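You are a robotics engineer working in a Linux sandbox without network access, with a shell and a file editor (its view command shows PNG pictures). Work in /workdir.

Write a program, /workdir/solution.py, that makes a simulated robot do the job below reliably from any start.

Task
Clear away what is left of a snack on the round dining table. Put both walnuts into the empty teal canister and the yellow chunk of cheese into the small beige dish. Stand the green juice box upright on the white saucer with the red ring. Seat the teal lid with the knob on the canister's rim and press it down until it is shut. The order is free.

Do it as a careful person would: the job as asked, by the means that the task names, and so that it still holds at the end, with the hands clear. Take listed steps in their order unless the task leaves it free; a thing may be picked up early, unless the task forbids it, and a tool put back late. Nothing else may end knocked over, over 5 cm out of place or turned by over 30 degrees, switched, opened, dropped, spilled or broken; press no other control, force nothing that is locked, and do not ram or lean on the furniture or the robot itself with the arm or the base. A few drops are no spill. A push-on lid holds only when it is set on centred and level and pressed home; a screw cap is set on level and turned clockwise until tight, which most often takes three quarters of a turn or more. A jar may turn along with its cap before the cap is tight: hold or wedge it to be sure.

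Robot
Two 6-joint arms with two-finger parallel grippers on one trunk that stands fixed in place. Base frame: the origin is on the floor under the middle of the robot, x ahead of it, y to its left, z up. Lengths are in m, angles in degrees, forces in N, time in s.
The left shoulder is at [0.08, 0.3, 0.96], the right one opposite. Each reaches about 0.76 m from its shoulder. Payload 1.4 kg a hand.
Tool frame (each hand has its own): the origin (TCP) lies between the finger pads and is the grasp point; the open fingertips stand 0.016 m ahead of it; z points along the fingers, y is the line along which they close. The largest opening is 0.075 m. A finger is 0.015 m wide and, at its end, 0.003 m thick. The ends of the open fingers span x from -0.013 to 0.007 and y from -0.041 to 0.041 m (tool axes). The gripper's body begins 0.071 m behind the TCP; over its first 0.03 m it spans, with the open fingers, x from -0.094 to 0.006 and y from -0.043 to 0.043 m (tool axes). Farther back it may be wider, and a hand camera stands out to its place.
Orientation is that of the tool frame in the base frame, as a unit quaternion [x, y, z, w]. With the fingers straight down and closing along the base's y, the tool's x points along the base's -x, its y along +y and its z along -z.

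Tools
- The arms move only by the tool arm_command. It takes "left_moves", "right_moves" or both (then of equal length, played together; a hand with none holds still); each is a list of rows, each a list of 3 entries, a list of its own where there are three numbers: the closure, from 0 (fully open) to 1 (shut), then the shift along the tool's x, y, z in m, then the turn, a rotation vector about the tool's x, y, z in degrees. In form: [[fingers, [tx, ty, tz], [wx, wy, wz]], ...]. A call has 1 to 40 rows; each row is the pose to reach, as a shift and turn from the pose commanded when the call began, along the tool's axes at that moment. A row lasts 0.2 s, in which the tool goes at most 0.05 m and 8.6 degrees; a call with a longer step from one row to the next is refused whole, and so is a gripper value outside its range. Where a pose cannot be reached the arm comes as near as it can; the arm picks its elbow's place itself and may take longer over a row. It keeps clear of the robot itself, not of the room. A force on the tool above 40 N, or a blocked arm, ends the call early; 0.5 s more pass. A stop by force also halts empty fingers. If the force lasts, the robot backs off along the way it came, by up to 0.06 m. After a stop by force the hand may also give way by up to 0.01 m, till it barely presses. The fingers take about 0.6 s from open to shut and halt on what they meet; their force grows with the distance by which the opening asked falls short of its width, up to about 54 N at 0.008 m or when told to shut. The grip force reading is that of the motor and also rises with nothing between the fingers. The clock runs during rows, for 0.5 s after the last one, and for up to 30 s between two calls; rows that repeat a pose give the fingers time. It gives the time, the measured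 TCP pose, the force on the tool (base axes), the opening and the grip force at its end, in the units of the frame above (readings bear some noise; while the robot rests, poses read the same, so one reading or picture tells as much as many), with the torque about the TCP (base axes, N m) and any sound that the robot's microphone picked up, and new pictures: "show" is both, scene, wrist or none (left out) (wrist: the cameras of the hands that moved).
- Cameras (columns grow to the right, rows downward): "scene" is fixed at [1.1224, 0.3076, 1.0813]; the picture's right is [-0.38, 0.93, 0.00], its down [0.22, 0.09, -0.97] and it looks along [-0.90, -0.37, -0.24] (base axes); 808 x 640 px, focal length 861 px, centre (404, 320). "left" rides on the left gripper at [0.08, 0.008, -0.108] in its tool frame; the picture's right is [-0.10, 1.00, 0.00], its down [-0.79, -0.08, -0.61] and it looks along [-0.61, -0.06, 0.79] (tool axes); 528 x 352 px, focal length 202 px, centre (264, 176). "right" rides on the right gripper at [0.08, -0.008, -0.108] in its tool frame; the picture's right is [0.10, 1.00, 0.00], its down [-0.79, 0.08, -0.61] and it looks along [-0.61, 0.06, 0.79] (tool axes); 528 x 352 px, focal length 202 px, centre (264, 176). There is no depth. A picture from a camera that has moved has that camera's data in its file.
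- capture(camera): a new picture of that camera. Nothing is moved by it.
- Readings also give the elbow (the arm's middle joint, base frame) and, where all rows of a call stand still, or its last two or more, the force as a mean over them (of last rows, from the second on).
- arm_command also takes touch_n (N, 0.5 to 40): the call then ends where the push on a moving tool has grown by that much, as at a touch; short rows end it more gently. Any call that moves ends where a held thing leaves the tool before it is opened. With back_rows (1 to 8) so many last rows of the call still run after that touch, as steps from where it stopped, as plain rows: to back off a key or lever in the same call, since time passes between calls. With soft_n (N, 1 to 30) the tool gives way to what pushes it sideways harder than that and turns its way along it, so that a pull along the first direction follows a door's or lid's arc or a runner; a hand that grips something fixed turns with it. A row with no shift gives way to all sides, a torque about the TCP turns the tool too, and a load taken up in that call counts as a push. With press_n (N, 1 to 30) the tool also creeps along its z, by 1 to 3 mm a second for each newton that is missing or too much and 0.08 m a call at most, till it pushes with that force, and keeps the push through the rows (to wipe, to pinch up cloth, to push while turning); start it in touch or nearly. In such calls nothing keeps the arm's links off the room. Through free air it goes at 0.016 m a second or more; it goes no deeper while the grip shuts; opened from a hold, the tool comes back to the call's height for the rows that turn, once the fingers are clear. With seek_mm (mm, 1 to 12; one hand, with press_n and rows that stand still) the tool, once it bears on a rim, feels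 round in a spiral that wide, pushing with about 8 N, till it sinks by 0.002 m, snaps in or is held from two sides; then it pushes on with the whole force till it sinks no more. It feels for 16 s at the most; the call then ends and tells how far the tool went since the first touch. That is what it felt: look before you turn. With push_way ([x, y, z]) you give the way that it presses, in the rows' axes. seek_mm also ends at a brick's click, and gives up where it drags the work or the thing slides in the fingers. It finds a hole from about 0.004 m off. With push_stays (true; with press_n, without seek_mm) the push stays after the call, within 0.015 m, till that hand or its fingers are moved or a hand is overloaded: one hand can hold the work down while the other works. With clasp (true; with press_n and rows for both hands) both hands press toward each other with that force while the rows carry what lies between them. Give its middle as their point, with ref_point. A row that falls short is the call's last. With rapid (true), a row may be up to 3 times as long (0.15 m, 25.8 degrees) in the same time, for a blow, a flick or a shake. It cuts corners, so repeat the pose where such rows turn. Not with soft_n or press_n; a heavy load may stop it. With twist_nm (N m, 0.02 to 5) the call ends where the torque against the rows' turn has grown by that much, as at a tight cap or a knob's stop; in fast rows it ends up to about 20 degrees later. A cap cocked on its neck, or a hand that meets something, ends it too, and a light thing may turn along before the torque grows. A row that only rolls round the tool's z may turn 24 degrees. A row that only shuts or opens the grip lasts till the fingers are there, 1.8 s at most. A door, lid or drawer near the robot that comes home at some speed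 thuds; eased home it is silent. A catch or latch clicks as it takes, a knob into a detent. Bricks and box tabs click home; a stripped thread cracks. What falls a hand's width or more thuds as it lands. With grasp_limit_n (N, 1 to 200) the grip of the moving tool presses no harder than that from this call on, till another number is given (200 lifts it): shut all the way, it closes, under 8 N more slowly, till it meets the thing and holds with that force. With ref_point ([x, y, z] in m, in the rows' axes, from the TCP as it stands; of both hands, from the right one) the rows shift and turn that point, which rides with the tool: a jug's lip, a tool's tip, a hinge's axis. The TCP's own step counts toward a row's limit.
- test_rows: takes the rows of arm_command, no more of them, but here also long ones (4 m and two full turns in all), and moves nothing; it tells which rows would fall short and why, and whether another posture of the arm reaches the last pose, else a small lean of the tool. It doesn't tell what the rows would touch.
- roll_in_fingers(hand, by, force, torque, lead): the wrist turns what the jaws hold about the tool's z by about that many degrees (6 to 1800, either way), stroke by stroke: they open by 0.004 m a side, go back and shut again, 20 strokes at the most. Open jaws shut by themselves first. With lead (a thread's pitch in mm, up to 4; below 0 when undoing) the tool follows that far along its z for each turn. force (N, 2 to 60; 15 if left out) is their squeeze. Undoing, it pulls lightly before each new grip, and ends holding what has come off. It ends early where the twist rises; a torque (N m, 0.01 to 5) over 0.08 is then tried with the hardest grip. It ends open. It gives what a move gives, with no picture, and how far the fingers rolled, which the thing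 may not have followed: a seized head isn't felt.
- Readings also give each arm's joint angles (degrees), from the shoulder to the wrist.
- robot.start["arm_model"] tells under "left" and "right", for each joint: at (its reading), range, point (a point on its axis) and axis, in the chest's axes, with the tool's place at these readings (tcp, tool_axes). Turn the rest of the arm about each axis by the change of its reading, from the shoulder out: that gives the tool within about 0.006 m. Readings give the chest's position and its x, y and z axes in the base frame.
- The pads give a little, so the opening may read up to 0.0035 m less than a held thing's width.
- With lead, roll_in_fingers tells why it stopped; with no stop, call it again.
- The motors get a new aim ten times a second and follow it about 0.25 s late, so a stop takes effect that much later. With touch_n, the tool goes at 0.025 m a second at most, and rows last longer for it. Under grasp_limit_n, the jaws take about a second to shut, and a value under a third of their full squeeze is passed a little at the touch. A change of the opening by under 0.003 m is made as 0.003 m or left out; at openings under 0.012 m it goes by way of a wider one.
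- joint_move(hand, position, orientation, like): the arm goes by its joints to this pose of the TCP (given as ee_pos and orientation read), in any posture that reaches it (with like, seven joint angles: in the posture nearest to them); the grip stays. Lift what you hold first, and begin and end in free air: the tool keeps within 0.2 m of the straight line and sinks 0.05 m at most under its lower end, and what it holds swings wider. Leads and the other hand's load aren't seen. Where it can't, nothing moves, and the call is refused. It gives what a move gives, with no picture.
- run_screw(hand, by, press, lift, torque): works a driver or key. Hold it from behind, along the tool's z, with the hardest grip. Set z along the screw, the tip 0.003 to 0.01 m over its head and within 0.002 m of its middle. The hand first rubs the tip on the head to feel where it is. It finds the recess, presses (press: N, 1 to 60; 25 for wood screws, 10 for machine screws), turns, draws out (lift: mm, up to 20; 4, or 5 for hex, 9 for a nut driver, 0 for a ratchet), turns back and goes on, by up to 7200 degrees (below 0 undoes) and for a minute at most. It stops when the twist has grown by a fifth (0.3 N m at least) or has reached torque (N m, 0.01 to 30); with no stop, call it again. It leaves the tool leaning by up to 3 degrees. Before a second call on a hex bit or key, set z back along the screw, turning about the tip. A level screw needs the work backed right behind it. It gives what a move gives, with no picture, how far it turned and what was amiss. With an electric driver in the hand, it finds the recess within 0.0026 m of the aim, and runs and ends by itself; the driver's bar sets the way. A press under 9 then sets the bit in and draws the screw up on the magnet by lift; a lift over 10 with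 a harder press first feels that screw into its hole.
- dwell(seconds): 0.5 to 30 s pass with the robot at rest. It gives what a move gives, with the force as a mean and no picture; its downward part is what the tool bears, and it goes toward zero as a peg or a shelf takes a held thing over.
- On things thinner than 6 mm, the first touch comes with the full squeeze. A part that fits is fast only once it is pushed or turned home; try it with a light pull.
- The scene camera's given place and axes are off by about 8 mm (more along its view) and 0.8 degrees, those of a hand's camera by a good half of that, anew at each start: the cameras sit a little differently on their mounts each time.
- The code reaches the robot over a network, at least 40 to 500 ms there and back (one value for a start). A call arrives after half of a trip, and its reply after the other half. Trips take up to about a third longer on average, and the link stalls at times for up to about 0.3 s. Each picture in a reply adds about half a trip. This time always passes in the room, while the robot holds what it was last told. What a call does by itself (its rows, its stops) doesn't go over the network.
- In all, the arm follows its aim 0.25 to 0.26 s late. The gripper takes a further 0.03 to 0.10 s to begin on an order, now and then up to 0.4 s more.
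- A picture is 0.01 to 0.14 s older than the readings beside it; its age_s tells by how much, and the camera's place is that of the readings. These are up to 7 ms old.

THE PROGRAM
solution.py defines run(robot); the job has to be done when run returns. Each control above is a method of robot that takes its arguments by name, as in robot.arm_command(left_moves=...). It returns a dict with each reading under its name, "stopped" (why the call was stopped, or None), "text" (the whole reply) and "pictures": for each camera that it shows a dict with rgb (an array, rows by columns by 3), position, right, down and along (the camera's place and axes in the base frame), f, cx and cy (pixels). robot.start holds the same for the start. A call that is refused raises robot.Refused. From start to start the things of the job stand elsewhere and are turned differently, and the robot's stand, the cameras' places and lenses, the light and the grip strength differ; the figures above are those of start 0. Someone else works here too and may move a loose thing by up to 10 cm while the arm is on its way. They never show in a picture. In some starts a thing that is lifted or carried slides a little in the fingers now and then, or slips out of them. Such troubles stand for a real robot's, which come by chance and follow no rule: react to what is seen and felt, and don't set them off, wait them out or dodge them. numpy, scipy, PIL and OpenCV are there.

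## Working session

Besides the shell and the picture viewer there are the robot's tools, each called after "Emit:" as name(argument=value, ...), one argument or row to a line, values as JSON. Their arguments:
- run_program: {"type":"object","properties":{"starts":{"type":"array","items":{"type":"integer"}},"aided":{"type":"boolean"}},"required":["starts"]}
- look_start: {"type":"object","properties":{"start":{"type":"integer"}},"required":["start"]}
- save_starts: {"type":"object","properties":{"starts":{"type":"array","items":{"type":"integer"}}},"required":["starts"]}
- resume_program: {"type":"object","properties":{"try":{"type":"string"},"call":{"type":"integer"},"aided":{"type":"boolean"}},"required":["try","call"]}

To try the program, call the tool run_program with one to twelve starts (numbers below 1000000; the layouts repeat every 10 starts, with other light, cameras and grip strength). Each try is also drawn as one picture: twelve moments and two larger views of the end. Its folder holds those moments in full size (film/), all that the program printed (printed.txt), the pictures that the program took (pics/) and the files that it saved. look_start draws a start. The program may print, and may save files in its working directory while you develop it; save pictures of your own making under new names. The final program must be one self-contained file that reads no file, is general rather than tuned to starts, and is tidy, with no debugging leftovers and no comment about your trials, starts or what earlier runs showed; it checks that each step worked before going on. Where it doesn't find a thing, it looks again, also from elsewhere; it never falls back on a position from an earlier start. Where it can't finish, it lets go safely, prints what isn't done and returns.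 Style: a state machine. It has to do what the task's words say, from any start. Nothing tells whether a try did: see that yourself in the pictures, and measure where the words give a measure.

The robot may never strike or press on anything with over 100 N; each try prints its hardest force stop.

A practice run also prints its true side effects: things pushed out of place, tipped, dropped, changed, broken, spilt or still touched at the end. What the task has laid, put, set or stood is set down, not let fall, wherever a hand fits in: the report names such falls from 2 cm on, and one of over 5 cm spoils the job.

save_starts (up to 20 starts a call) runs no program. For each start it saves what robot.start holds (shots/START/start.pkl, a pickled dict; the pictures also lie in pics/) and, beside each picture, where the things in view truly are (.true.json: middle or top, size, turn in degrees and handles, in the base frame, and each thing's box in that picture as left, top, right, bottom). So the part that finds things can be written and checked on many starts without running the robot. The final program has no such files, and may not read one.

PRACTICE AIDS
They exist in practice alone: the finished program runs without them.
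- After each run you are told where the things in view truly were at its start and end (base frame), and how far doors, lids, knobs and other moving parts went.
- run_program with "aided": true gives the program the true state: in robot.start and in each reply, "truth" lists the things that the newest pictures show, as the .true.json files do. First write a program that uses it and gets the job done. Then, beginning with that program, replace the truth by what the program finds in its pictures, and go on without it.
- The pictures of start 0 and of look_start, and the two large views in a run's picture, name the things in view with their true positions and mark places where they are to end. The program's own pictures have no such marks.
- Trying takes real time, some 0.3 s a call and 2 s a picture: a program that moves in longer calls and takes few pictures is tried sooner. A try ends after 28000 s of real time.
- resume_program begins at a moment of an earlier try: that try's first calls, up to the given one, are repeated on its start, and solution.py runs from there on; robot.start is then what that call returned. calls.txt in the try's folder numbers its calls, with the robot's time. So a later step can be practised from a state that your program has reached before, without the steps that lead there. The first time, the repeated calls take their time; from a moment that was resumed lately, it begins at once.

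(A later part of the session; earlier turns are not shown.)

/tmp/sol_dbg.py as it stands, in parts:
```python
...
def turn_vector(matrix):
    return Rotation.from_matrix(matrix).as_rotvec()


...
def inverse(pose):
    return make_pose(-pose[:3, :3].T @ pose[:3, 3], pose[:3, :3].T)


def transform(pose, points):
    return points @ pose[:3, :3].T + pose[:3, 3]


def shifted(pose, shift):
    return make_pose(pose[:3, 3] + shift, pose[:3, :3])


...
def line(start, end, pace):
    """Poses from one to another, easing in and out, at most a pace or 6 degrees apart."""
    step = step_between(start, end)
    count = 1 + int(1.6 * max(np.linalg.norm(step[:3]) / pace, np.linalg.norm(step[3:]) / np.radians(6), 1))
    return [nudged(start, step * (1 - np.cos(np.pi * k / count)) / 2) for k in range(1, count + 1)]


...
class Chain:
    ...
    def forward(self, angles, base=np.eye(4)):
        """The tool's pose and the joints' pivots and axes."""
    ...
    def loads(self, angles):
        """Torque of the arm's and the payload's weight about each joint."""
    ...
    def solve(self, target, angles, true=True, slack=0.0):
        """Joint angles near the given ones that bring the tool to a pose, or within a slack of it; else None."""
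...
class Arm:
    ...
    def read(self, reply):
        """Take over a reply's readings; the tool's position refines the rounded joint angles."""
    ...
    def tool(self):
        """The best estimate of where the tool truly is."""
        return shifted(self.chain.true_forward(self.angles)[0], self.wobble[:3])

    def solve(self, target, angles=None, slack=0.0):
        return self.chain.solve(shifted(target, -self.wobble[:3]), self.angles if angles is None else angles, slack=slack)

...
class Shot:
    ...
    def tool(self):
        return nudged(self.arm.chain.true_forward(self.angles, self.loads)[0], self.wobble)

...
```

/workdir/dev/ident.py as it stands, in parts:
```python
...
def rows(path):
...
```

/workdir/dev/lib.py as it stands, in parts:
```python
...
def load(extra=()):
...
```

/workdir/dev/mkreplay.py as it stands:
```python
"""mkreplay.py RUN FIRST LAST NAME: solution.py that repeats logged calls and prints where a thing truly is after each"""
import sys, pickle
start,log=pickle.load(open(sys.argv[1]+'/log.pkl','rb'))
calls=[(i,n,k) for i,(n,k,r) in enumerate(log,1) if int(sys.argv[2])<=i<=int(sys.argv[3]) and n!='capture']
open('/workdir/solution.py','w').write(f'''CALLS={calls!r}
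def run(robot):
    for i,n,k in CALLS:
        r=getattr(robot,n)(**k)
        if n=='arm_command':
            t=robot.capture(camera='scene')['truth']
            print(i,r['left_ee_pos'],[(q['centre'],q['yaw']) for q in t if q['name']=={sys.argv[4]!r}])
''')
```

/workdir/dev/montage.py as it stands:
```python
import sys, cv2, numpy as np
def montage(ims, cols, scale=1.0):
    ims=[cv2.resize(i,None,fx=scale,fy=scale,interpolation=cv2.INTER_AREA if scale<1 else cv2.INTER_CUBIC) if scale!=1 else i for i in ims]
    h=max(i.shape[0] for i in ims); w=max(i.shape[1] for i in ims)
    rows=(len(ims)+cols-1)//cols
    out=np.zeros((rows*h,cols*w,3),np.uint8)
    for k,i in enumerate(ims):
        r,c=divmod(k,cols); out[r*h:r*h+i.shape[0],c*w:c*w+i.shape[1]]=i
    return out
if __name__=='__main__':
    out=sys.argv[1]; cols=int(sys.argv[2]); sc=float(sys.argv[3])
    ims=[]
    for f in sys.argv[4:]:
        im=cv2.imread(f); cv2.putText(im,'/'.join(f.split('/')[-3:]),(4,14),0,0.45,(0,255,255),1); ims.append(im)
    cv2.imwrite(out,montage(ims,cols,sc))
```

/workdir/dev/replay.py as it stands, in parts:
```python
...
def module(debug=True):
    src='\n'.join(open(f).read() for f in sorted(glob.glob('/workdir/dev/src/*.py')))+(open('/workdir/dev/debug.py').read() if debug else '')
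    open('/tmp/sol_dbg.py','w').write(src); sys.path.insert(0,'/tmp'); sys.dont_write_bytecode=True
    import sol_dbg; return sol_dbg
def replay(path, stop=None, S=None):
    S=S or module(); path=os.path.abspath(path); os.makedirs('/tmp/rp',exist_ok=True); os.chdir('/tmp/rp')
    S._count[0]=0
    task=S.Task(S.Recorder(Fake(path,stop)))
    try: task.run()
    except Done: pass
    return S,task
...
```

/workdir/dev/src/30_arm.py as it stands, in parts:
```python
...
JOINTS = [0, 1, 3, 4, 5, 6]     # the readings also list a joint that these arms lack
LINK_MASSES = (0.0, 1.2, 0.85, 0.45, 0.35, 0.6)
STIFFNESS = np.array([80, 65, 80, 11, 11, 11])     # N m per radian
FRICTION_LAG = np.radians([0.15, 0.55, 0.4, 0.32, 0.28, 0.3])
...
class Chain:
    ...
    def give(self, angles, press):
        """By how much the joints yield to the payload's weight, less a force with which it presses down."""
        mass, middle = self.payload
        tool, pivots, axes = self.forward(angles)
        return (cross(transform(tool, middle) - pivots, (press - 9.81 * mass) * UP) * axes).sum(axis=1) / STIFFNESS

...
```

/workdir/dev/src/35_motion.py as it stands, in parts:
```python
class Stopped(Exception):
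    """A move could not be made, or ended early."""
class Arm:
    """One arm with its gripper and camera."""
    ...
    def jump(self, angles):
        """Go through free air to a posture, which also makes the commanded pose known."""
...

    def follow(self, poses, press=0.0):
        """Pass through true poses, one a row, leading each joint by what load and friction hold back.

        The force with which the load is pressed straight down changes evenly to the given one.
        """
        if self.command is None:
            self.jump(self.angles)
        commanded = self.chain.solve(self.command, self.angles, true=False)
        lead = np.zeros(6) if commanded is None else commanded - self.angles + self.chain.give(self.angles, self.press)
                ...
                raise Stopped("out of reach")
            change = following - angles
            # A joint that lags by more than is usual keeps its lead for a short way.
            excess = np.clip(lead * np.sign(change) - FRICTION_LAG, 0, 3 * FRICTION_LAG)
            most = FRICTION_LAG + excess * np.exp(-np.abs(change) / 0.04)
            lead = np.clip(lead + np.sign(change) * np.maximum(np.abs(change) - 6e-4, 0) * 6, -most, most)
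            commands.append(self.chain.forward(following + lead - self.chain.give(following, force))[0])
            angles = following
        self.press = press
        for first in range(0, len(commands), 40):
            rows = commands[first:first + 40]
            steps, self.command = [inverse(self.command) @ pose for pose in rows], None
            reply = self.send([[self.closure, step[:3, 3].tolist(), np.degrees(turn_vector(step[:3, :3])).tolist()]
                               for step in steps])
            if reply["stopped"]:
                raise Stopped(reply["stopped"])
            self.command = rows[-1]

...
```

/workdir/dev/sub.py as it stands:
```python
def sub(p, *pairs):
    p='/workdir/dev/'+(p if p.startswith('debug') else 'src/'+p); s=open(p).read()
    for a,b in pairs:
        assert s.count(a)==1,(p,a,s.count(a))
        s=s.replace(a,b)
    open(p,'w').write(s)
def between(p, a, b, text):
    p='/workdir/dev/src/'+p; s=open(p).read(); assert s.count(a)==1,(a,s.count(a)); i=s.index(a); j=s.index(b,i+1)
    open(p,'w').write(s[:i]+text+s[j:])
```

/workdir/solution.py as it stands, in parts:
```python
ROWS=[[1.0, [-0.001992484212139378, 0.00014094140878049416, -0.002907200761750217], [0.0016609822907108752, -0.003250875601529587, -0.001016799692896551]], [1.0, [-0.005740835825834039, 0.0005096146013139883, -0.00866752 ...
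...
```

Emit:
resume_program(
  try="016_start108",
  call=131,
  aided=true,
)

```text
start 108: the program ran to its end; ended at 254 s after 22 calls; force stops 0; side effects: walnut is still touched; picture: runs/020_start108/film.png
truly, at the start (base frame, m): walnut middle [0.329, 0.047, 0.755], turned 36.0 degrees; canister middle [0.466, 0.162, 0.807], turned -149.0 degrees; walnut middle [0.598, 0.062, 0.754], turned 138.0 degrees; cheese chunk middle [0.391, -0.333, 0.76], turned 148.0 degrees; nut dish middle [0.327, -0.204, 0.755], turned 158.0 degrees; juice box middle [0.464, -0.221, 0.799], turned -6.0 degrees; saucer middle [0.409, -0.064, 0.749], turned -23.0 degrees; lid middle [0.464, -0.221, 0.856], turned -6.0 degrees; lid middle [0.593, 0.246, 0.762], turned -45.0 degrees; starched lace doily middle [0.688, -0.245, 0.741], turned -53.0 degrees; crystal paperweight middle [0.701, -0.235, 0.782], turned -52.0 degrees
truly, at the end (base frame, m): canister middle [0.466, 0.162, 0.807], turned -149.0 degrees; walnut middle [0.47, 0.159, 0.909], turned 122.0 degrees; cheese chunk middle [0.327, -0.205, 0.77], turned -165.0 degrees; nut dish middle [0.327, -0.204, 0.755], turned 157.0 degrees; juice box middle [0.405, -0.066, 0.803], turned 31.0 degrees; saucer middle [0.409, -0.064, 0.749], turned -23.0 degrees; lid middle [0.593, 0.246, 0.762], turned -45.0 degrees; lid middle [0.405, -0.066, 0.86], turned 31.0 degrees
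```

```bash
cd /workdir; cat > /tmp/a.py <<'EOF'
import sys, io, contextlib, pickle, glob, numpy as np
sys.path.insert(0,'/workdir/dev')
import replay as RP
L=pickle.load(open(sorted(glob.glob('/workdir/runs/02*_start108/rows.pkl'))[-1],'rb'))
S=RP.module(); S.SAVE[0]=False
with contextlib.redirect_stdout(io.StringIO()): _,t=RP.replay('/workdir/runs/016_start108',131,S)
a=t.arms[0]
for i,r in enumerate(L):
    a.read(r); m=S.transform(a.tool@t.load.grip,S.UP*.0148)
    w=[q for q in r['truth'] if q['name']=='walnut']
    w=min(w,key=lambda q:np.linalg.norm(m-q['centre'])) if w else None
    print(i,np.array(r['left_ee_pos'])*1e3,m*1e3,w and (m-w['centre'])*1e3, a.chain.loads(a.angles)*10)
EOF
python /tmp/a.py; ls runs/019_start108 runs/019_start108/pics
```

```text
0 [600.   66.8 774.2] [601.9  62.9 781.5] [ 5.9 -0.1  0.5] [  0.  118.8  51.5   7.9  -1.3   0. ]
1 [600.1  67.  784.2] [601.9  63.1 791.6] [5.9 0.1 0.6] [  0.  118.5  51.8   8.   -1.3   0. ]
2 [600.1  66.6 802.8] [602.   62.5 810.1] [ 6.  -0.5  1.1] [  0.  118.1  52.4   8.   -1.3   0. ]
3 [599.1  68.  819.6] [601.2  63.8 826.6] [ 6.2 -0.2  0.6] [  0.  118.2  52.7   7.8  -1.3   0.1]
4 [598.2  68.  845.9] [600.5  63.6 852.8] [ 6.5 -0.4  0.8] [  0.  117.5  53.1   7.9  -1.3   0. ]
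5 [596.6  67.8 868. ] [599.2  63.1 874.8] [ 7.2 -1.9  0.8] [  0.  117.3  53.2   7.8  -1.3   0. ]
6 [596.3  68.7 883.8] [599.2  63.8 890.5] [ 7.2 -1.2 -1.5] [  0.  117.5  53.    7.7  -1.3   0.1]
7 [596.3  69.8 891.8] [599.3  64.7 898.4] [ 9.3 -1.3  1.4] [  0.  117.6  52.8   7.7  -1.3   0.1]
8 [595.5  69.5 893.6] [598.7  64.3 900. ] [ 9.7 -1.7  2. ] [  0.  117.9  52.5   7.6  -1.3   0.1]
9 [594.9  71.1 905.3] [597.7  66.  912.5] [12.7 -2.   7.5] [  0.  116.1  53.    8.   -1.3   0. ]
10 [588.9  76.5 901.9] [591.8  71.5 908.9] [7.8 0.5 1.9] [  0.  114.7  53.    7.8  -1.2   0. ]
11 [574.5  86.3 899.2] [577.3  81.5 906.1] [7.3 0.5 2.1] [  0.  111.1  52.9   7.5  -1.2   0.1]
12 [561.9  95.1 902.9] [564.6  90.4 910. ] [5.6 1.4 2. ] [  0.  107.3  52.8   7.4  -1.    0. ]
13 [545.3 108.2 904.7] [548.3 103.6 911.6] [5.3 1.6 0.6] [  0.  102.9  52.4   7.1  -0.8   0. ]
14 [527.6 121.1 906.2] [530.7 116.5 912.8] [4.7 1.5 0.8] [ 0.  98.6 51.9  6.7 -0.6  0. ]
15 [510.  135.2 905.1] [513.5 130.9 911.3] [5.5 0.9 1.3] [ 0.  94.3 51.3  6.3 -0.5  0. ]
16 [492.9 147.4 906. ] [496.5 143.1 911.7] [5.5 1.1 1.7] [ 0.  90.3 50.8  5.9 -0.4  0. ]
17 [481.2 157.8 905.5] [485.  153.8 910.9] [5.  1.8 0.9] [ 0.  87.5 50.3  5.6 -0.3  0. ]
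18 [472.3 163.6 904.9] [476.3 159.6 910. ] [5.3 1.6 1. ] [ 0.  85.6 50.   5.4 -0.2  0. ]
19 [471.1 164.3 905.1] [475.1 160.3 910.2] [5.1 1.3 1.2] [ 0.  85.2 50.   5.4 -0.2  0. ]
20 [471.  164.3 905.1] [475.1 160.3 910.2] [5.1 1.3 1.2] [ 0.  85.2 50.   5.3 -0.2  0. ]
21 [471.  164.4 905.1] [475.1 160.4 910.2] [5.1 1.4 1.2] [ 0.  85.2 50.   5.3 -0.2  0. ]
runs/019_start108:
calls.txt
film
film.png
pics
printed.txt
solution.py

runs/019_start108/pics:
160_left.json
160_left.png
162_scene.json
162_scene.png
172_scene.json
172_scene.png
184_scene.json
184_scene.png
198_scene.json
198_scene.png
213_scene.json
213_scene.png
229_scene.json
229_scene.png
```

```bash
cd /workdir; cat > /tmp/mk.py <<'EOF'
import pickle, sys, numpy as np
start,log=pickle.load(open('runs/016_start108/log.pkl','rb'))
n,k,r=log[131]; rows=k['left_moves']
open('solution.py','w').write(f'''ROWS={rows!r}
import numpy as np
def show(r):
    p=r['pictures'].get('left') or r['pictures'].get('scene')
    print(r.get('time_s'),r.get('left_ee_pos'),np.round(p['position'],4),p.get('age_s'),[q['centre'] for q in r['truth'] if q['name']=='walnut' and q['centre'][2]>.8])
def run(robot):
    show(robot.arm_command(left_moves=ROWS[:14],show='wrist'))
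    for _ in range(10): show(robot.capture(camera='left'))
    print(robot.dwell(seconds=0.5)['time_s'])
''')
EOF
python /tmp/mk.py
```

```text
(no output)
```

Emit:
resume_program(
  try="016_start108",
  call=131,
  aided=true,
)

```text
start 108: the program ran to its end; ended at 239 s after 12 calls; force stops 0; side effects: walnut is still touched; picture: runs/021_start108/film.png
truly, at the start (base frame, m): walnut middle [0.329, 0.047, 0.755], turned 36.0 degrees; canister middle [0.466, 0.162, 0.807], turned -149.0 degrees; walnut middle [0.598, 0.062, 0.754], turned 138.0 degrees; cheese chunk middle [0.391, -0.333, 0.76], turned 148.0 degrees; nut dish middle [0.327, -0.204, 0.755], turned 158.0 degrees; juice box middle [0.464, -0.221, 0.799], turned -6.0 degrees; saucer middle [0.409, -0.064, 0.749], turned -23.0 degrees; lid middle [0.464, -0.221, 0.856], turned -6.0 degrees; lid middle [0.593, 0.246, 0.762], turned -45.0 degrees; starched lace doily middle [0.688, -0.245, 0.741], turned -53.0 degrees; crystal paperweight middle [0.701, -0.235, 0.782], turned -52.0 degrees
truly, at the end (base frame, m): canister middle [0.466, 0.162, 0.807], turned -149.0 degrees; walnut middle [0.539, 0.106, 0.903], turned 131.0 degrees; cheese chunk middle [0.327, -0.205, 0.77], turned -165.0 degrees; nut dish middle [0.327, -0.204, 0.755], turned 157.0 degrees; juice box middle [0.405, -0.066, 0.803], turned 31.0 degrees; saucer middle [0.409, -0.064, 0.749], turned -23.0 degrees; lid middle [0.593, 0.246, 0.762], turned -45.0 degrees; lid middle [0.405, -0.066, 0.86], turned 31.0 degrees; round dining table middle [0.764, -0.124, 0.37], turned -35.0 degrees; crystal paperweight middle [0.701, -0.235, 0.782], turned -52.0 degrees; starched lace doily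 middle [0.688, -0.245, 0.741], turned -53.0 degrees; crystal vase middle [0.921, -0.069, 0.825], turned -45.0 degrees
234.1 [0.5437, 0.1116, 0.8993] [0.423  0.1242 0.957 ] 0.029 [[0.525, 0.113, 0.883]]
None None [0.4191 0.1256 0.9538] 0.025 [[0.528, 0.111, 0.888]]
None None [0.4196 0.1253 0.9541] 0.022 [[0.537, 0.107, 0.9]]
None None [0.4209 0.1248 0.9556] 0.022 [[0.539, 0.106, 0.902]]
None None [0.4209 0.1248 0.9556] 0.022 [[0.539, 0.106, 0.902]]
None None [0.4209 0.1248 0.9556] 0.041 [[0.539, 0.106, 0.902]]
None None [0.4209 0.1248 0.9557] 0.038 [[0.539, 0.106, 0.902]]
None None [0.421  0.1248 0.9557] 0.045 [[0.539, 0.106, 0.902]]
None None [0.421  0.1248 0.9558] 0.031 [[0.539, 0.106, 0.902]]
None None [0.421  0.1248 0.9558] 0.041 [[0.539, 0.106, 0.902]]
None None [0.421  0.1248 0.9559] 0.041 [[0.539, 0.106, 0.902]]
238.6
```

```bash
cd /workdir
cat > /tmp/mk.py <<'EOF'
import sys, io, contextlib, pickle, numpy as np
sys.path.insert(0,'/workdir/dev')
import replay as RP
S=RP.module(); S.SAVE[0]=False
with contextlib.redirect_stdout(io.StringIO()): _,t=RP.replay('/workdir/runs/016_start108',131,S)
a=t.arms[0]; cmd=a.command
if cmd is None:
    with contextlib.redirect_stdout(io.StringIO()): _,t=RP.replay('/workdir/runs/016_start108',130,S)
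    a=t.arms[0]; cmd=a.command
def rows(poses):
    global cmd
    st=[S.inverse(cmd)@p for p in poses]; cmd=poses[-1]
    return [[1.0,s[:3,3].round(5).tolist(),np.degrees(S.turn_vector(s[:3,:3])).round(3).tolist()] for s in st]
calls=[]
up=S.shifted(cmd,[-.04,0,.17]); calls.append(('go',rows(S.line(cmd,up,.01))))
q0=np.radians([20,40,62,45,95,10]); P=lambda q:a.chain.forward(q)[0]; print(P(q0)[:3,3])
calls.append(('go',rows(S.line(cmd,P(q0),.01))))
for j,sgn,rate in ((2,1,3),(2,-1,3),(1,1,2),(1,-1,2),(0,1,2.5),(3,1,5)):
    for delay in (0,.12,.24):
        d=np.zeros(6); d[j]=np.radians(sgn*rate); n=8
        qs=q0-d*n*(1 if sgn>0 else 0)+ (0 if sgn>0 else 0)
        calls.append(('go',rows([P(q) for q in [a.chain.solve(cmd,q0,true=False)+(qs-a.chain.solve(cmd,q0,true=False))*(1-np.cos(np.pi*k/14))/2 for k in range(1,15)]]+[P(qs)]*4)))
        calls.append(((j,sgn*rate,delay),rows([P(qs+d*k) for k in range(1,n+1)])))
open('/workdir/solution.py','w').write(f'''CALLS={calls!r}
import time, pickle
def run(robot):
    L=[]
    for tag,rows in CALLS:
        if tag=='go': robot.arm_command(left_moves=rows); continue
        r=robot.arm_command(left_moves=rows,show='wrist'); R=[r]; time.sleep(tag[2])
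        R+=[robot.capture(camera='left') for _ in range(5)]
        t=robot.dwell(seconds=0.5)['time_s']
        L.append((tag,r['time_s'],t,[(q['pictures']['left']['position'],q['pictures']['left'].get('age_s'),[w['centre'] for w in q['truth'] if w['name']=='walnut' and w['centre'][2]>.8]) for q in R]))
    pickle.dump(L,open('L.pkl','wb'))
''')
EOF
python /tmp/mk.py
```

```text
[0.6 0.1 0.9]
```

Emit:
resume_program(
  try="016_start108",
  call=131,
  aided=true,
)

```text
start 108: the program ran to its end; ended at 416 s after 146 calls; force stops 0; side effects: walnut is still touched; picture: runs/022_start108/film.png
truly, at the start (base frame, m): walnut middle [0.329, 0.047, 0.755], turned 36.0 degrees; canister middle [0.466, 0.162, 0.807], turned -149.0 degrees; walnut middle [0.598, 0.062, 0.754], turned 138.0 degrees; cheese chunk middle [0.391, -0.333, 0.76], turned 148.0 degrees; nut dish middle [0.327, -0.204, 0.755], turned 158.0 degrees; juice box middle [0.464, -0.221, 0.799], turned -6.0 degrees; saucer middle [0.409, -0.064, 0.749], turned -23.0 degrees; lid middle [0.464, -0.221, 0.856], turned -6.0 degrees; lid middle [0.593, 0.246, 0.762], turned -45.0 degrees; starched lace doily middle [0.688, -0.245, 0.741], turned -53.0 degrees; crystal paperweight middle [0.701, -0.235, 0.782], turned -52.0 degrees
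truly, at the end (base frame, m): canister middle [0.466, 0.162, 0.807], turned -149.0 degrees; walnut middle [0.566, 0.119, 0.957], turned 127.0 degrees; cheese chunk middle [0.327, -0.205, 0.77], turned -165.0 degrees; nut dish middle [0.327, -0.204, 0.755], turned 157.0 degrees; juice box middle [0.405, -0.066, 0.803], turned 31.0 degrees; saucer middle [0.409, -0.064, 0.749], turned -23.0 degrees; lid middle [0.593, 0.246, 0.762], turned -45.0 degrees; lid middle [0.405, -0.066, 0.86], turned 31.0 degrees; crystal paperweight middle [0.701, -0.235, 0.782], turned -52.0 degrees; round dining table middle [0.764, -0.124, 0.37], turned -35.0 degrees; crystal vase middle [0.921, -0.069, 0.825], turned -45.0 degrees; starched lace doily middle [0.688, -0.245, 0.741], turned -53.0 degrees
```

```bash
cd /workdir; d=$(ls -d runs/02*_start108 | tail -1); echo $d; python - $d <<'EOF'
import sys,pickle,numpy as np
np.set_printoptions(precision=0,suppress=True,linewidth=200)
for tag,t0,t1,R in pickle.load(open(sys.argv[1]+'/L.pkl','rb')):
    W=np.array([w[0] for p,a,w in R])*1e3; C=np.array([p for p,a,w in R])*1e3
    print(tag,round(t1-t0,1),'true',*[w-W[-1] for w in W[:4]],'read',*[c-C[-1] for c in C[:3]])
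EOF
```

```text
runs/022_start108
(2, 3, 0) 3.2 true [0. 0. 0.] [0. 0. 0.] [0. 0. 0.] [0. 0. 0.] read [ 0. -0.  0.] [0. 0. 0.] [0. 0. 0.]
(2, 3, 0.12) 3.1 true [0. 0. 0.] [0. 0. 0.] [0. 0. 0.] [0. 0. 0.] read [ 0. -0.  0.] [0. 0. 0.] [0. 0. 0.]
(2, 3, 0.24) 3.1 true [0. 0. 0.] [0. 0. 0.] [0. 0. 0.] [0. 0. 0.] read [-0. -0.  0.] [0. 0. 0.] [0. 0. 0.]
(2, -3, 0) 3.2 true [0. 0. 0.] [0. 0. 0.] [0. 0. 0.] [0. 0. 0.] read [ 0. -0. -0.] [ 0.  0. -0.] [ 0.  0. -0.]
(2, -3, 0.12) 3.0 true [0. 0. 0.] [0. 0. 0.] [0. 0. 0.] [0. 0. 0.] read [-0. -0. -0.] [0. 0. 0.] [0. 0. 0.]
(2, -3, 0.24) 3.1 true [0. 0. 0.] [0. 0. 0.] [0. 0. 0.] [0. 0. 0.] read [ 0.  0. -0.] [ 0.  0. -0.] [ 0.  0. -0.]
(1, 2, 0) 2.9 true [0. 0. 1.] [0. 0. 0.] [0. 0. 0.] [0. 0. 0.] read [-0.  0.  1.] [0. 0. 0.] [0. 0. 0.]
(1, 2, 0.12) 3.0 true [0. 0. 0.] [0. 0. 0.] [0. 0. 0.] [0. 0. 0.] read [-0. -0. -0.] [0. 0. 0.] [0. 0. 0.]
(1, 2, 0.24) 3.1 true [0. 0. 0.] [0. 0. 0.] [0. 0. 0.] [0. 0. 0.] read [0. 0. 0.] [0. 0. 0.] [0. 0. 0.]
(1, -2, 0) 2.9 true [0. 0. 0.] [0. 0. 0.] [0. 0. 0.] [0. 0. 0.] read [ 0. -0.  0.] [ 0.  0. -0.] [0. 0. 0.]
(1, -2, 0.12) 3.1 true [ 0.  0. -1.] [ 0.  0. -1.] [0. 0. 0.] [0. 0. 0.] read [ 0.  0. -0.] [ 0.  0. -0.] [0. 0. 0.]
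(1, -2, 0.24) 3.2 true [0. 0. 0.] [0. 0. 0.] [0. 0. 0.] [0. 0. 0.] read [ 0.  0. -0.] [ 0.  0. -0.] [0. 0. 0.]
(0, 2.5, 0) 3.1 true [0. 0. 0.] [0. 0. 0.] [0. 0. 0.] [0. 0. 0.] read [ 0.  0. -0.] [ 0.  0. -0.] [0. 0. 0.]
(0, 2.5, 0.12) 3.0 true [0. 0. 0.] [0. 0. 0.] [0. 0. 0.] [0. 0. 0.] read [ 0.  0. -0.] [0. 0. 0.] [0. 0. 0.]
(0, 2.5, 0.24) 3.2 true [0. 0. 0.] [0. 0. 0.] [0. 0. 0.] [0. 0. 0.] read [0. 0. 0.] [0. 0. 0.] [ 0.  0. -0.]
(3, 5, 0) 3.0 true [0. 0. 1.] [0. 0. 1.] [0. 0. 1.] [0. 0. 1.] read [ 0. -0.  0.] [0. 0. 0.] [0. 0. 0.]
(3, 5, 0.12) 3.0 true [ 1. -1.  1.] [ 0. -1.  0.] [ 0. -1.  0.] [ 0. -1.  0.] read [ 1. -0.  1.] [ 0. -0.  0.] [0. 0. 0.]
(3, 5, 0.24) 3.4 true [0. 0. 0.] [0. 0. 0.] [0. 0. 0.] [0. 0. 0.] read [-0. -0.  0.] [0. 0. 0.] [0. 0. 0.]
```

```bash
cd /workdir; ls runs/021_start108/pics; cat runs/021_start108/calls.txt | tail -13; python dev/montage.py /tmp/m.png 3 0.9 $(ls runs/021_start108/pics/*left.png | tail -11 | head -3)
```

```text
160_left.json
160_left.png
161_left.json
161_left.png
162_left.json
162_left.png
163_left.json
163_left.png
164_left.json
164_left.png
165_left.json
165_left.png
166_left.json
166_left.png
167_left.json
167_left.png
168_left.json
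168_left.png
169_left.json
169_left.png
170_left.json
170_left.png
171_left.json
171_left.png
131 230.4 s capture
132 234.1 s arm_command
133 234.4 s capture
134 234.7 s capture
135 235.0 s capture
136 235.3 s capture
137 235.6 s capture
138 236.0 s capture
139 236.3 s capture
140 236.6 s capture
141 236.9 s capture
142 237.2 s capture
143 238.6 s dwell
```

View /tmp/m.png

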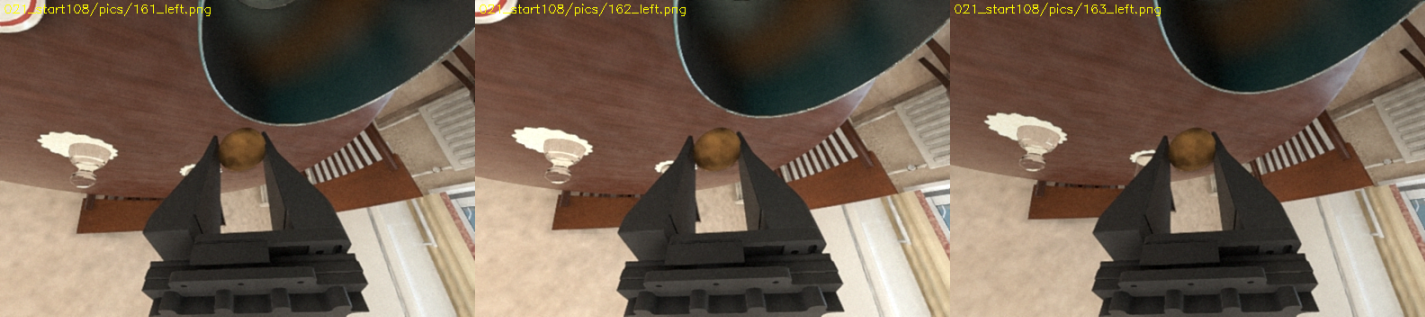

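```bash
cd /workdir; cat > /tmp/mk.py <<'EOF'
import pickle, sys, numpy as np
start,log=pickle.load(open('runs/016_start108/log.pkl','rb'))
n,k,r=log[131]; rows=k['left_moves']
open('solution.py','w').write(f'''ROWS={rows!r}
import numpy as np, time
from scipy.spatial.transform import Rotation as R
def P(row):
    T=np.eye(4); T[:3,3]=row[1]; T[:3,:3]=R.from_rotvec(row[2],degrees=True).as_matrix(); return T
def row(S): return [ROWS[0][0],S[:3,3].tolist(),R.from_matrix(S[:3,:3]).as_rotvec(degrees=True).tolist()]
def show(r):
    p=r['pictures']['left']
    w=[q['centre'] for q in r['truth'] if q['name']=='walnut' and q['centre'][2]>.8][0]
    return '%.0f,%.0f/%.1f,%.1f'%(w[0]*1e3,w[2]*1e3,p['position'][2]*1e3,np.degrees(np.arcsin(-p['along'][2])))
def run(robot):
    for k,delay in ((14,0),(14,.08),(14,.16),(14,.24),(10,0),(10,.1),(10,.2),(8,0),(8,.15),(6,0),(6,.15)):
        r=robot.arm_command(left_moves=ROWS[:k],show='wrist'); time.sleep(delay)
        print(k,delay,r['left_joint angles'][1:5],show(r),*[show(robot.capture(camera='left')) for _ in range(5)])
        last=P(ROWS[k-1])
        for j in [*range(k-3,-1,-2),-1]:
            B=P(ROWS[j]) if j>=0 else np.eye(4)
            robot.arm_command(left_moves=[row(np.linalg.inv(last)@B)]); last=B
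        robot.dwell(seconds=1.5)
''')
EOF
python /tmp/mk.py
```

```text
(no output)
```

Emit:
resume_program(
  try="016_start108",
  call=131,
  aided=true,
)

```text
start 108: the program ran to its end; ended at 360 s after 134 calls; force stops 0; side effects: walnut is still touched; picture: runs/023_start108/film.png
truly, at the start (base frame, m): walnut middle [0.329, 0.047, 0.755], turned 36.0 degrees; canister middle [0.466, 0.162, 0.807], turned -149.0 degrees; walnut middle [0.598, 0.062, 0.754], turned 138.0 degrees; cheese chunk middle [0.391, -0.333, 0.76], turned 148.0 degrees; nut dish middle [0.327, -0.204, 0.755], turned 158.0 degrees; juice box middle [0.464, -0.221, 0.799], turned -6.0 degrees; saucer middle [0.409, -0.064, 0.749], turned -23.0 degrees; lid middle [0.464, -0.221, 0.856], turned -6.0 degrees; lid middle [0.593, 0.246, 0.762], turned -45.0 degrees; starched lace doily middle [0.688, -0.245, 0.741], turned -53.0 degrees; crystal paperweight middle [0.701, -0.235, 0.782], turned -52.0 degrees
truly, at the end (base frame, m): canister middle [0.466, 0.162, 0.807], turned -149.0 degrees; walnut middle [0.598, 0.061, 0.795], turned 139.0 degrees; cheese chunk middle [0.327, -0.205, 0.77], turned -165.0 degrees; nut dish middle [0.327, -0.204, 0.755], turned 157.0 degrees; juice box middle [0.405, -0.066, 0.803], turned 31.0 degrees; saucer middle [0.409, -0.064, 0.749], turned -23.0 degrees; lid middle [0.593, 0.246, 0.762], turned -45.0 degrees; lid middle [0.405, -0.066, 0.86], turned 31.0 degrees; round dining table middle [0.764, -0.124, 0.37], turned -35.0 degrees; crystal paperweight middle [0.701, -0.235, 0.782], turned -52.0 degrees; starched lace doily middle [0.688, -0.245, 0.741], turned -53.0 degrees; crystal vase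 middle [0.921, -0.069, 0.825], turned -45.0 degrees; starched lace doily middle [0.921, -0.069, 0.741], turned -45.0 degrees
14 0 [42.8, 0.0, 65.7, 45.3] 525,883/957.0,24.3 528,888/953.8,25.4 537,900/954.1,25.3 539,902/955.6,24.9 539,902/955.6,24.9 539,902/955.6,24.9
14 0.08 [42.6, 0.0, 65.3, 44.8] 527,886/959.2,23.3 533,895/955.4,24.8 539,904/956.8,24.5 540,905/957.1,24.4 540,905/957.2,24.4 540,905/957.2,24.4
14 0.16 [43.0, 0.0, 65.0, 45.7] 527,886/957.9,24.2 535,897/954.2,25.3 539,902/955.6,24.8 539,902/955.6,24.8 539,902/955.7,24.8 539,902/955.7,24.8
14 0.24 [42.9, 0.0, 64.8, 46.4] 528,892/959.9,24.6 536,902/957.0,25.4 536,903/957.3,25.3 537,903/957.4,25.3 537,903/957.4,25.3 537,903/957.4,25.3
10 0 [59.6, 0.0, 36.0, 54.2] 590,909/947.5,18.0 590,909/947.4,18.0 590,909/947.4,18.0 590,909/947.5,18.0 590,909/947.5,18.0 590,909/947.5,18.0
10 0.1 [59.4, 0.0, 34.3, 54.4] 594,921/955.7,16.5 594,921/955.5,16.5 594,921/955.5,16.5 594,921/955.4,16.5 594,920/955.4,16.5 594,920/955.4,16.5
10 0.2 [59.4, 0.0, 34.4, 54.6] 593,919/954.7,16.7 593,919/954.4,16.8 593,919/954.4,16.8 593,919/954.4,16.8 593,919/954.3,16.8 593,919/954.6,16.8
8 0 [63.2, 0.0, 32.5, 55.3] 599,903/932.9,18.9 594,894/934.3,18.5 592,891/932.7,18.9 592,891/932.7,18.9 592,891/932.8,18.9 592,891/932.8,18.9
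8 0.15 [63.6, 0.0, 31.5, 55.9] 601,908/934.5,18.9 593,894/935.2,18.8 592,892/933.6,19.1 592,892/933.6,19.1 592,892/933.6,19.1 592,892/933.6,19.1
6 0 [60.6, 0.0, 42.8, 47.1] 593,870/909.5,18.4 593,870/909.7,18.4 593,870/909.7,18.4 593,871/909.7,18.4 593,871/909.8,18.4 593,871/909.8,18.4
6 0.15 [59.4, 0.0, 43.9, 46.6] 593,876/914.4,17.9 593,876/914.3,17.9 593,876/914.3,17.9 593,877/914.3,17.9 593,877/914.3,17.9 593,877/914.3,17.9
```

```bash
cd /workdir; cat > /tmp/mk.py <<'EOF'
import sys, io, contextlib, pickle, numpy as np
sys.path.insert(0,'/workdir/dev')
import replay as RP
S=RP.module(); S.SAVE[0]=False
with contextlib.redirect_stdout(io.StringIO()): _,t=RP.replay('/workdir/runs/016_start108',131,S)
a=t.arms[0]; cmd=a.command
if cmd is None:
    with contextlib.redirect_stdout(io.StringIO()): _,t=RP.replay('/workdir/runs/016_start108',130,S)
    a=t.arms[0]; cmd=a.command
def rows(poses):
    global cmd
    st=[S.inverse(cmd)@p for p in poses]; cmd=poses[-1]
    return [[1.0,s[:3,3].round(5).tolist(),np.degrees(S.turn_vector(s[:3,:3])).round(3).tolist()] for s in st]
calls=[]
up=S.shifted(cmd,[-.04,0,.19]); calls.append(('go',rows(S.line(cmd,up,.01))))
q=np.radians([20,30,62,50,95,10]); P=lambda q:a.chain.forward(q)[0]; print(P(q)[:3,3]*1e3)
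calls.append(('go',rows(S.line(cmd,P(q),.01)))); q0=q.copy()
tests=[((0,-.6,1,-.2,0,0),r) for r in (3,4,5,6,7)]+[((0,.6,-1,.2,0,0),r) for r in (3,4,5,6)]+[((0,0,1,0,0,0),r) for r in (4,5)]+[((0,1,-1,0,0,0),5),((0,-1,1,0,0,0),5),((1,0,0,0,0,0),4.5),((0,0,0,1,0,0),8),((0,0,0,0,1,0),8)]
for d0,rate in tests:
    d=np.radians(rate)*np.array(d0); n=6; qs=q0-d*n/2
    calls.append(('go',rows([P(q+(qs-q)*(1-np.cos(np.pi*k/18))/2) for k in range(1,19)]+[P(qs)]*4)))
    calls.append(((d0,rate*5),rows([P(qs+d*k) for k in range(1,n+1)]))); q=qs+d*n
    print(d0,rate,P(qs)[:3,3]*1e3,P(q)[:3,3]*1e3)
open('/workdir/solution.py','w').write(f'''CALLS={calls!r}
import numpy as np
def run(robot):
    for tag,rows in CALLS:
        if tag=='go': robot.arm_command(left_moves=rows); continue
        R=[robot.arm_command(left_moves=rows,show='wrist'),robot.capture(camera='left')]; robot.dwell(seconds=1.5); R.append(robot.capture(camera='left'))
        W=np.array([[w['centre'] for w in q['truth'] if w['name']=='walnut' and w['centre'][2]>.8][0] for q in R])*1e3
        print(tag,(W[0]-W[2]).round(),(W[1]-W[2]).round())
''')
EOF
python /tmp/mk.py
```

```text
[ 544.1  131.3 1023.9]
(0, -0.6, 1, -0.2, 0, 0) 3 [ 566.6  123.1 1029.6] [ 519.5  140.2 1016.3]
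(0, -0.6, 1, -0.2, 0, 0) 4 [ 573.6  120.5 1031. ] [ 510.8  143.4 1013.3]
(0, -0.6, 1, -0.2, 0, 0) 5 [ 580.4  118.1 1032.3] [ 502.   146.6 1010. ]
(0, -0.6, 1, -0.2, 0, 0) 6 [ 586.8  115.7 1033.3] [ 492.9  149.9 1006.5]
(0, -0.6, 1, -0.2, 0, 0) 7 [ 593.   113.5 1034.1] [ 483.6  153.3 1002.8]
(0, 0.6, -1, 0.2, 0, 0) 3 [ 519.5  140.2 1016.3] [ 566.6  123.1 1029.6]
(0, 0.6, -1, 0.2, 0, 0) 4 [ 510.8  143.4 1013.3] [ 573.6  120.5 1031. ]
(0, 0.6, -1, 0.2, 0, 0) 5 [ 502.   146.6 1010. ] [ 580.4  118.1 1032.3]
(0, 0.6, -1, 0.2, 0, 0) 6 [ 492.9  149.9 1006.5] [ 586.8  115.7 1033.3]
(0, 0, 1, 0, 0, 0) 4 [ 568.9  122.3 1102.5] [504.5 145.7 952.5]
(0, 0, 1, 0, 0, 0) 5 [ 572.6  120.9 1122.9] [492.5 150.1 936.2]
(0, 1, -1, 0, 0, 0) 5 [ 484.3  153.1 1050.3] [595.5 112.6 982. ]
(0, -1, 1, 0, 0, 0) 5 [595.5 112.6 982. ] [ 484.3  153.1 1050.3]
(1, 0, 0, 0, 0, 0) 4.5 [ 570.2  249.  1023.9] [ 491.3   22.9 1023.9]
(0, 0, 0, 1, 0, 0) 8 [ 617.4  104.6 1088.9] [452.3 164.7 996.3]
(0, 0, 0, 0, 1, 0) 8 [ 514.1   69.6 1033.1] [ 557.1  197.9 1037.5]
```

Emit:
resume_program(
  try="016_start108",
  call=131,
  aided=true,
)

```text
start 108: the program ran to its end; ended at 402 s after 82 calls; force stops 0; side effects: walnut is still touched; picture: runs/024_start108/film.png
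truly, at the start (base frame, m): walnut middle [0.329, 0.047, 0.755], turned 36.0 degrees; canister middle [0.466, 0.162, 0.807], turned -149.0 degrees; walnut middle [0.598, 0.062, 0.754], turned 138.0 degrees; cheese chunk middle [0.391, -0.333, 0.76], turned 148.0 degrees; nut dish middle [0.327, -0.204, 0.755], turned 158.0 degrees; juice box middle [0.464, -0.221, 0.799], turned -6.0 degrees; saucer middle [0.409, -0.064, 0.749], turned -23.0 degrees; lid middle [0.464, -0.221, 0.856], turned -6.0 degrees; lid middle [0.593, 0.246, 0.762], turned -45.0 degrees; starched lace doily middle [0.688, -0.245, 0.741], turned -53.0 degrees; crystal paperweight middle [0.701, -0.235, 0.782], turned -52.0 degrees
truly, at the end (base frame, m): canister middle [0.466, 0.162, 0.807], turned -149.0 degrees; walnut middle [0.552, 0.192, 1.046], turned 142.0 degrees; cheese chunk middle [0.327, -0.205, 0.77], turned -165.0 degrees; nut dish middle [0.327, -0.204, 0.755], turned 157.0 degrees; juice box middle [0.405, -0.066, 0.803], turned 31.0 degrees; saucer middle [0.409, -0.064, 0.749], turned -23.0 degrees; lid middle [0.593, 0.246, 0.762], turned -45.0 degrees; lid middle [0.405, -0.066, 0.86], turned 31.0 degrees
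((0, -0.6, 1, -0.2, 0, 0), 15) [0. 0. 0.] [0. 0. 0.]
((0, -0.6, 1, -0.2, 0, 0), 20) [0. 0. 1.] [0. 0. 0.]
((0, -0.6, 1, -0.2, 0, 0), 25) [ 0. -1.  0.] [ 0. -1.  0.]
((0, -0.6, 1, -0.2, 0, 0), 30) [0. 0. 0.] [0. 0. 0.]
((0, -0.6, 1, -0.2, 0, 0), 35) [0. 0. 0.] [0. 0. 0.]
((0, 0.6, -1, 0.2, 0, 0), 15) [ 0. -1.  0.] [ 0. -1.  0.]
((0, 0.6, -1, 0.2, 0, 0), 20) [0. 0. 0.] [0. 0. 0.]
((0, 0.6, -1, 0.2, 0, 0), 25) [0. 0. 0.] [0. 0. 0.]
((0, 0.6, -1, 0.2, 0, 0), 30) [0. 0. 1.] [0. 0. 0.]
((0, 0, 1, 0, 0, 0), 20) [0. 0. 0.] [0. 0. 0.]
((0, 0, 1, 0, 0, 0), 25) [0. 0. 0.] [0. 0. 0.]
((0, 1, -1, 0, 0, 0), 25) [-1.  0.  0.] [0. 0. 0.]
((0, -1, 1, 0, 0, 0), 25) [0. 0. 1.] [0. 0. 0.]
((1, 0, 0, 0, 0, 0), 22.5) [0. 0. 0.] [0. 0. 0.]
((0, 0, 0, 1, 0, 0), 40) [0. 0. 0.] [0. 0. 0.]
((0, 0, 0, 0, 1, 0), 40) [0. 0. 0.] [0. 0. 0.]
```

```bash
cd /workdir; python - <<'EOF'
s=open('/tmp/mk.py').read()
i=s.index("tests=["); j=s.index("open('/workdir/solution.py'")
s=s[:i]+'''print(np.degrees(a.chain.limits))
tests=[((27,58,33,56,108,24),(0,-.6,1,-.2,0,0),6,5),((27,58,33,56,108,24),(0,-.6,1,-.2,0,0),3,10),((27,58,33,56,108,24),(0,-.6,1,-.2,0,0),3,4),
((27,53,40,54,108,24),(0,-.6,1,-.2,0,0),6,5),((27,45,33,56,108,24),(0,-.6,1,-.2,0,0),6,5),((27,58,33,56,90,0),(0,-.6,1,-.2,0,0),6,5),((27,58,33,40,108,24),(0,-.6,1,-.2,0,0),6,5),
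((27,40,63,50,108,24),(0,.6,-1,.2,0,0),6,5),((27,40,63,50,108,24),(0,.6,-1,.2,0,0),3,10),((27,58,33,56,108,24),(0,-1,0,0,0,0),3,5),((27,60,25,60,108,24),(0,-.6,1,-.2,0,0),6,5),((27,60,25,60,108,24),(0,-.6,1,-.2,0,0),2,10)]
for qs,d0,rate,n in tests:
    d=np.radians(rate)*np.array(d0); qs=np.radians(qs)-[.35,0,0,0,0,0]*np.array(0)
    qs[0]=np.radians(45)
    calls.append(('go',rows([P(q+(qs-q)*(1-np.cos(np.pi*k/22))/2) for k in range(1,23)]+[P(qs)]*8)))
    calls.append(((np.degrees(qs).round().tolist(),d0,rate*5,n),rows([P(qs+d*k) for k in range(1,n+1)]))); q=qs+d*n
    print(d0,rate,P(qs)[:3,3]*1e3,P(q)[:3,3]*1e3)
'''+s[j:]
open('/tmp/mk.py','w').write(s)
EOF
python /tmp/mk.py
```

```text
[ 544.1  131.3 1023.9]
[[-148.  -88.    2.  -88.    2. -118.]
 [ 173.  118.  175.   88.  178.  118.]]
(0, -0.6, 1, -0.2, 0, 0) 6 [498.3 -89.6 934.3] [447.7 -39.  935.5]
(0, -0.6, 1, -0.2, 0, 0) 3 [498.3 -89.6 934.3] [447.7 -39.  935.5]
(0, -0.6, 1, -0.2, 0, 0) 3 [498.3 -89.6 934.3] [480.8 -72.1 936.7]
(0, -0.6, 1, -0.2, 0, 0) 6 [490.4 -81.7 944.7] [434.7 -26.  940.7]
(0, -0.6, 1, -0.2, 0, 0) 6 [ 492.2  -83.5 1062.2] [ 442.6  -33.9 1047.3]
(0, -0.6, 1, -0.2, 0, 0) 6 [ 472.8 -112.7  930.1] [421.8 -61.7 931.5]
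(0, -0.6, 1, -0.2, 0, 0) 6 [ 538.8 -130.1  969.3] [490.5 -81.8 964.3]
(0, 0.6, -1, 0.2, 0, 0) 6 [447.7 -39.  935.5] [498.3 -89.6 934.3]
(0, 0.6, -1, 0.2, 0, 0) 3 [447.7 -39.  935.5] [498.3 -89.6 934.3]
(0, -1, 0, 0, 0, 0) 3 [498.3 -89.6 934.3] [ 489.4  -80.7 1081.6]
(0, -0.6, 1, -0.2, 0, 0) 6 [502.  -93.3 955.3] [457.  -48.3 958.5]
(0, -0.6, 1, -0.2, 0, 0) 2 [502.  -93.3 955.3] [474.5 -65.8 959.2]
```

Emit:
resume_program(
  try="016_start108",
  call=131,
  aided=true,
)

```text
start 108: the program ran to its end; ended at 381 s after 62 calls; force stops 0; side effects: walnut is still touched; picture: runs/025_start108/film.png
truly, at the start (base frame, m): walnut middle [0.329, 0.047, 0.755], turned 36.0 degrees; canister middle [0.466, 0.162, 0.807], turned -149.0 degrees; walnut middle [0.598, 0.062, 0.754], turned 138.0 degrees; cheese chunk middle [0.391, -0.333, 0.76], turned 148.0 degrees; nut dish middle [0.327, -0.204, 0.755], turned 158.0 degrees; juice box middle [0.464, -0.221, 0.799], turned -6.0 degrees; saucer middle [0.409, -0.064, 0.749], turned -23.0 degrees; lid middle [0.464, -0.221, 0.856], turned -6.0 degrees; lid middle [0.593, 0.246, 0.762], turned -45.0 degrees; starched lace doily middle [0.688, -0.245, 0.741], turned -53.0 degrees; crystal paperweight middle [0.701, -0.235, 0.782], turned -52.0 degrees
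truly, at the end (base frame, m): canister middle [0.466, 0.162, 0.807], turned -149.0 degrees; walnut middle [0.468, -0.077, 0.957], turned 120.0 degrees; cheese chunk middle [0.327, -0.205, 0.77], turned -165.0 degrees; nut dish middle [0.327, -0.204, 0.755], turned 157.0 degrees; juice box middle [0.405, -0.066, 0.803], turned 31.0 degrees; saucer middle [0.409, -0.064, 0.749], turned -23.0 degrees; lid middle [0.405, -0.066, 0.86], turned 31.0 degrees; crystal paperweight middle [0.701, -0.235, 0.782], turned -52.0 degrees; starched lace doily middle [0.688, -0.245, 0.741], turned -53.0 degrees; lid middle [0.593, 0.246, 0.762], turned -45.0 degrees; round dining table middle [0.764, -0.124, 0.37], turned -35.0 degrees
([45.0, 58.0, 33.0, 56.0, 108.0, 24.0], (0, -0.6, 1, -0.2, 0, 0), 30, 5) [-3.  3. -5.] [0. 0. 0.]
([45.0, 58.0, 33.0, 56.0, 108.0, 24.0], (0, -0.6, 1, -0.2, 0, 0), 15, 10) [0. 0. 0.] [0. 0. 0.]
([45.0, 58.0, 33.0, 56.0, 108.0, 24.0], (0, -0.6, 1, -0.2, 0, 0), 15, 4) [-1.  0.  0.] [-1.  0.  0.]
([45.0, 53.0, 40.0, 54.0, 108.0, 24.0], (0, -0.6, 1, -0.2, 0, 0), 30, 5) [0. 0. 0.] [0. 0. 0.]
([45.0, 45.0, 33.0, 56.0, 108.0, 24.0], (0, -0.6, 1, -0.2, 0, 0), 30, 5) [ 0.  0. -1.] [ 0.  0. -1.]
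([45.0, 58.0, 33.0, 56.0, 90.0, 0.0], (0, -0.6, 1, -0.2, 0, 0), 30, 5) [-3.  4. -6.] [-1.  2. -2.]
([45.0, 58.0, 33.0, 40.0, 108.0, 24.0], (0, -0.6, 1, -0.2, 0, 0), 30, 5) [-4.  4. -8.] [-1.  1. -1.]
([45.0, 40.0, 63.0, 50.0, 108.0, 24.0], (0, 0.6, -1, 0.2, 0, 0), 30, 5) [ 1. -2.  5.] [ 0. -1.  1.]
([45.0, 40.0, 63.0, 50.0, 108.0, 24.0], (0, 0.6, -1, 0.2, 0, 0), 15, 10) [1. 0. 1.] [0. 0. 1.]
([45.0, 58.0, 33.0, 56.0, 108.0, 24.0], (0, -1, 0, 0, 0, 0), 15, 5) [ 0.  0. -1.] [ 0.  0. -1.]
([45.0, 60.0, 25.0, 60.0, 108.0, 24.0], (0, -0.6, 1, -0.2, 0, 0), 30, 5) [-19.  20. -45.] [-16.  17. -36.]
([45.0, 60.0, 25.0, 60.0, 108.0, 24.0], (0, -0.6, 1, -0.2, 0, 0), 10, 10) [0. 0. 0.] [0. 0. 0.]
```

```bash
cd /workdir/dev
cat > /tmp/e.py <<'EOF'
from sub import *
between('35_motion.py',"    def follow(self","        self.press = press\n",'''    def postures(self, poses):
        """Joint angles for each row. Rows are added where the elbow is nearly straight, as the hand sags if it hurries."""
        postures = [self.angles]
        for pose in poses:
            last = postures[-1]
            angles = self.solve(pose, last, 0.005)
            if angles is None:
                raise Stopped("out of reach")
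            count = 1 + int(abs(angles - last)[ELBOW] / (ELBOW_PACE * max(min(angles[ELBOW], last[ELBOW]), 0.2) ** 2))
            postures += list(np.linspace(last, angles, count + 1)[1:])
        return postures

    def follow(self, poses, press=0.0):
        """Pass through true poses, leading each joint by what load and friction hold back.

        The force with which the load is pressed straight down changes evenly to the given one.
        """
        if self.command is None:
            self.jump(self.angles)
        commanded = self.chain.solve(self.command, self.angles, true=False)
        lead = np.zeros(6) if commanded is None else commanded - self.angles + self.chain.give(self.angles, self.press)
        postures, commands = self.postures(poses), []
        for (last, angles), force in zip(pairwise(postures), np.linspace(self.press, press, len(postures))[1:]):
            change = angles - last
            # A joint that lags by more than is usual keeps its lead for a short way.
            excess = np.clip(lead * np.sign(change) - FRICTION_LAG, 0, 3 * FRICTION_LAG)
            most = FRICTION_LAG + excess * np.exp(-np.abs(change) / 0.04)
            lead = np.clip(lead + np.sign(change) * np.maximum(np.abs(change) - 6e-4, 0) * 6, -most, most)
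            commands.append(self.chain.forward(angles + lead - self.chain.give(angles, force))[0])
''')
sub('30_arm.py',("LINK_MASSES =","ELBOW = 2\nELBOW_PACE = 0.13               # its greatest turn in a row, per square of its bend\nLINK_MASSES ="))
EOF
PYTHONPATH=. python /tmp/e.py; cd ..; python - <<'EOF'
import pickle,glob,numpy as np
for f in sorted(glob.glob('runs/016*/log.pkl')):
    s,log=pickle.load(open(f,'rb'))
    e=sorted((round(min(r['left_joint angles'][3],r['right_joint angles'][3])),i) for i,(n,k,r) in enumerate(log,1) if n=='arm_command' and isinstance(r,dict))
    print(f[5:17],e[:6])
EOF
```

```text
016_start100 [(41, 124), (42, 133), (43, 182), (44, 127), (44, 130), (44, 131)]
016_start101 [(21, 57), (27, 52), (28, 56), (30, 55), (41, 60), (41, 181)]
016_start102 [(44, 144), (47, 107), (47, 131), (47, 152), (48, 116), (48, 119)]
016_start103 [(42, 133), (43, 131), (44, 124), (44, 127), (44, 130), (44, 132)]
016_start104 [(39, 97), (40, 109), (41, 104), (41, 105), (42, 103), (42, 107)]
016_start105 [(34, 58), (36, 56), (37, 57), (38, 49), (38, 52), (38, 55)]
016_start106 [(28, 108), (31, 101), (34, 107), (35, 104), (64, 49), (71, 59)]
016_start107 [(47, 175), (59, 106), (60, 98), (61, 101), (61, 104), (61, 105)]
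016_start108 [(52, 147), (52, 155), (54, 121), (54, 150), (54, 153), (54, 154)]
016_start109 [(42, 179), (44, 108), (45, 194), (45, 197), (46, 156), (46, 182)]
016_start110 [(38, 120), (38, 129), (40, 123), (40, 126), (40, 127), (40, 128)]
016_start111 [(42, 138), (43, 85), (43, 181), (44, 97), (46, 88), (46, 91)]
```

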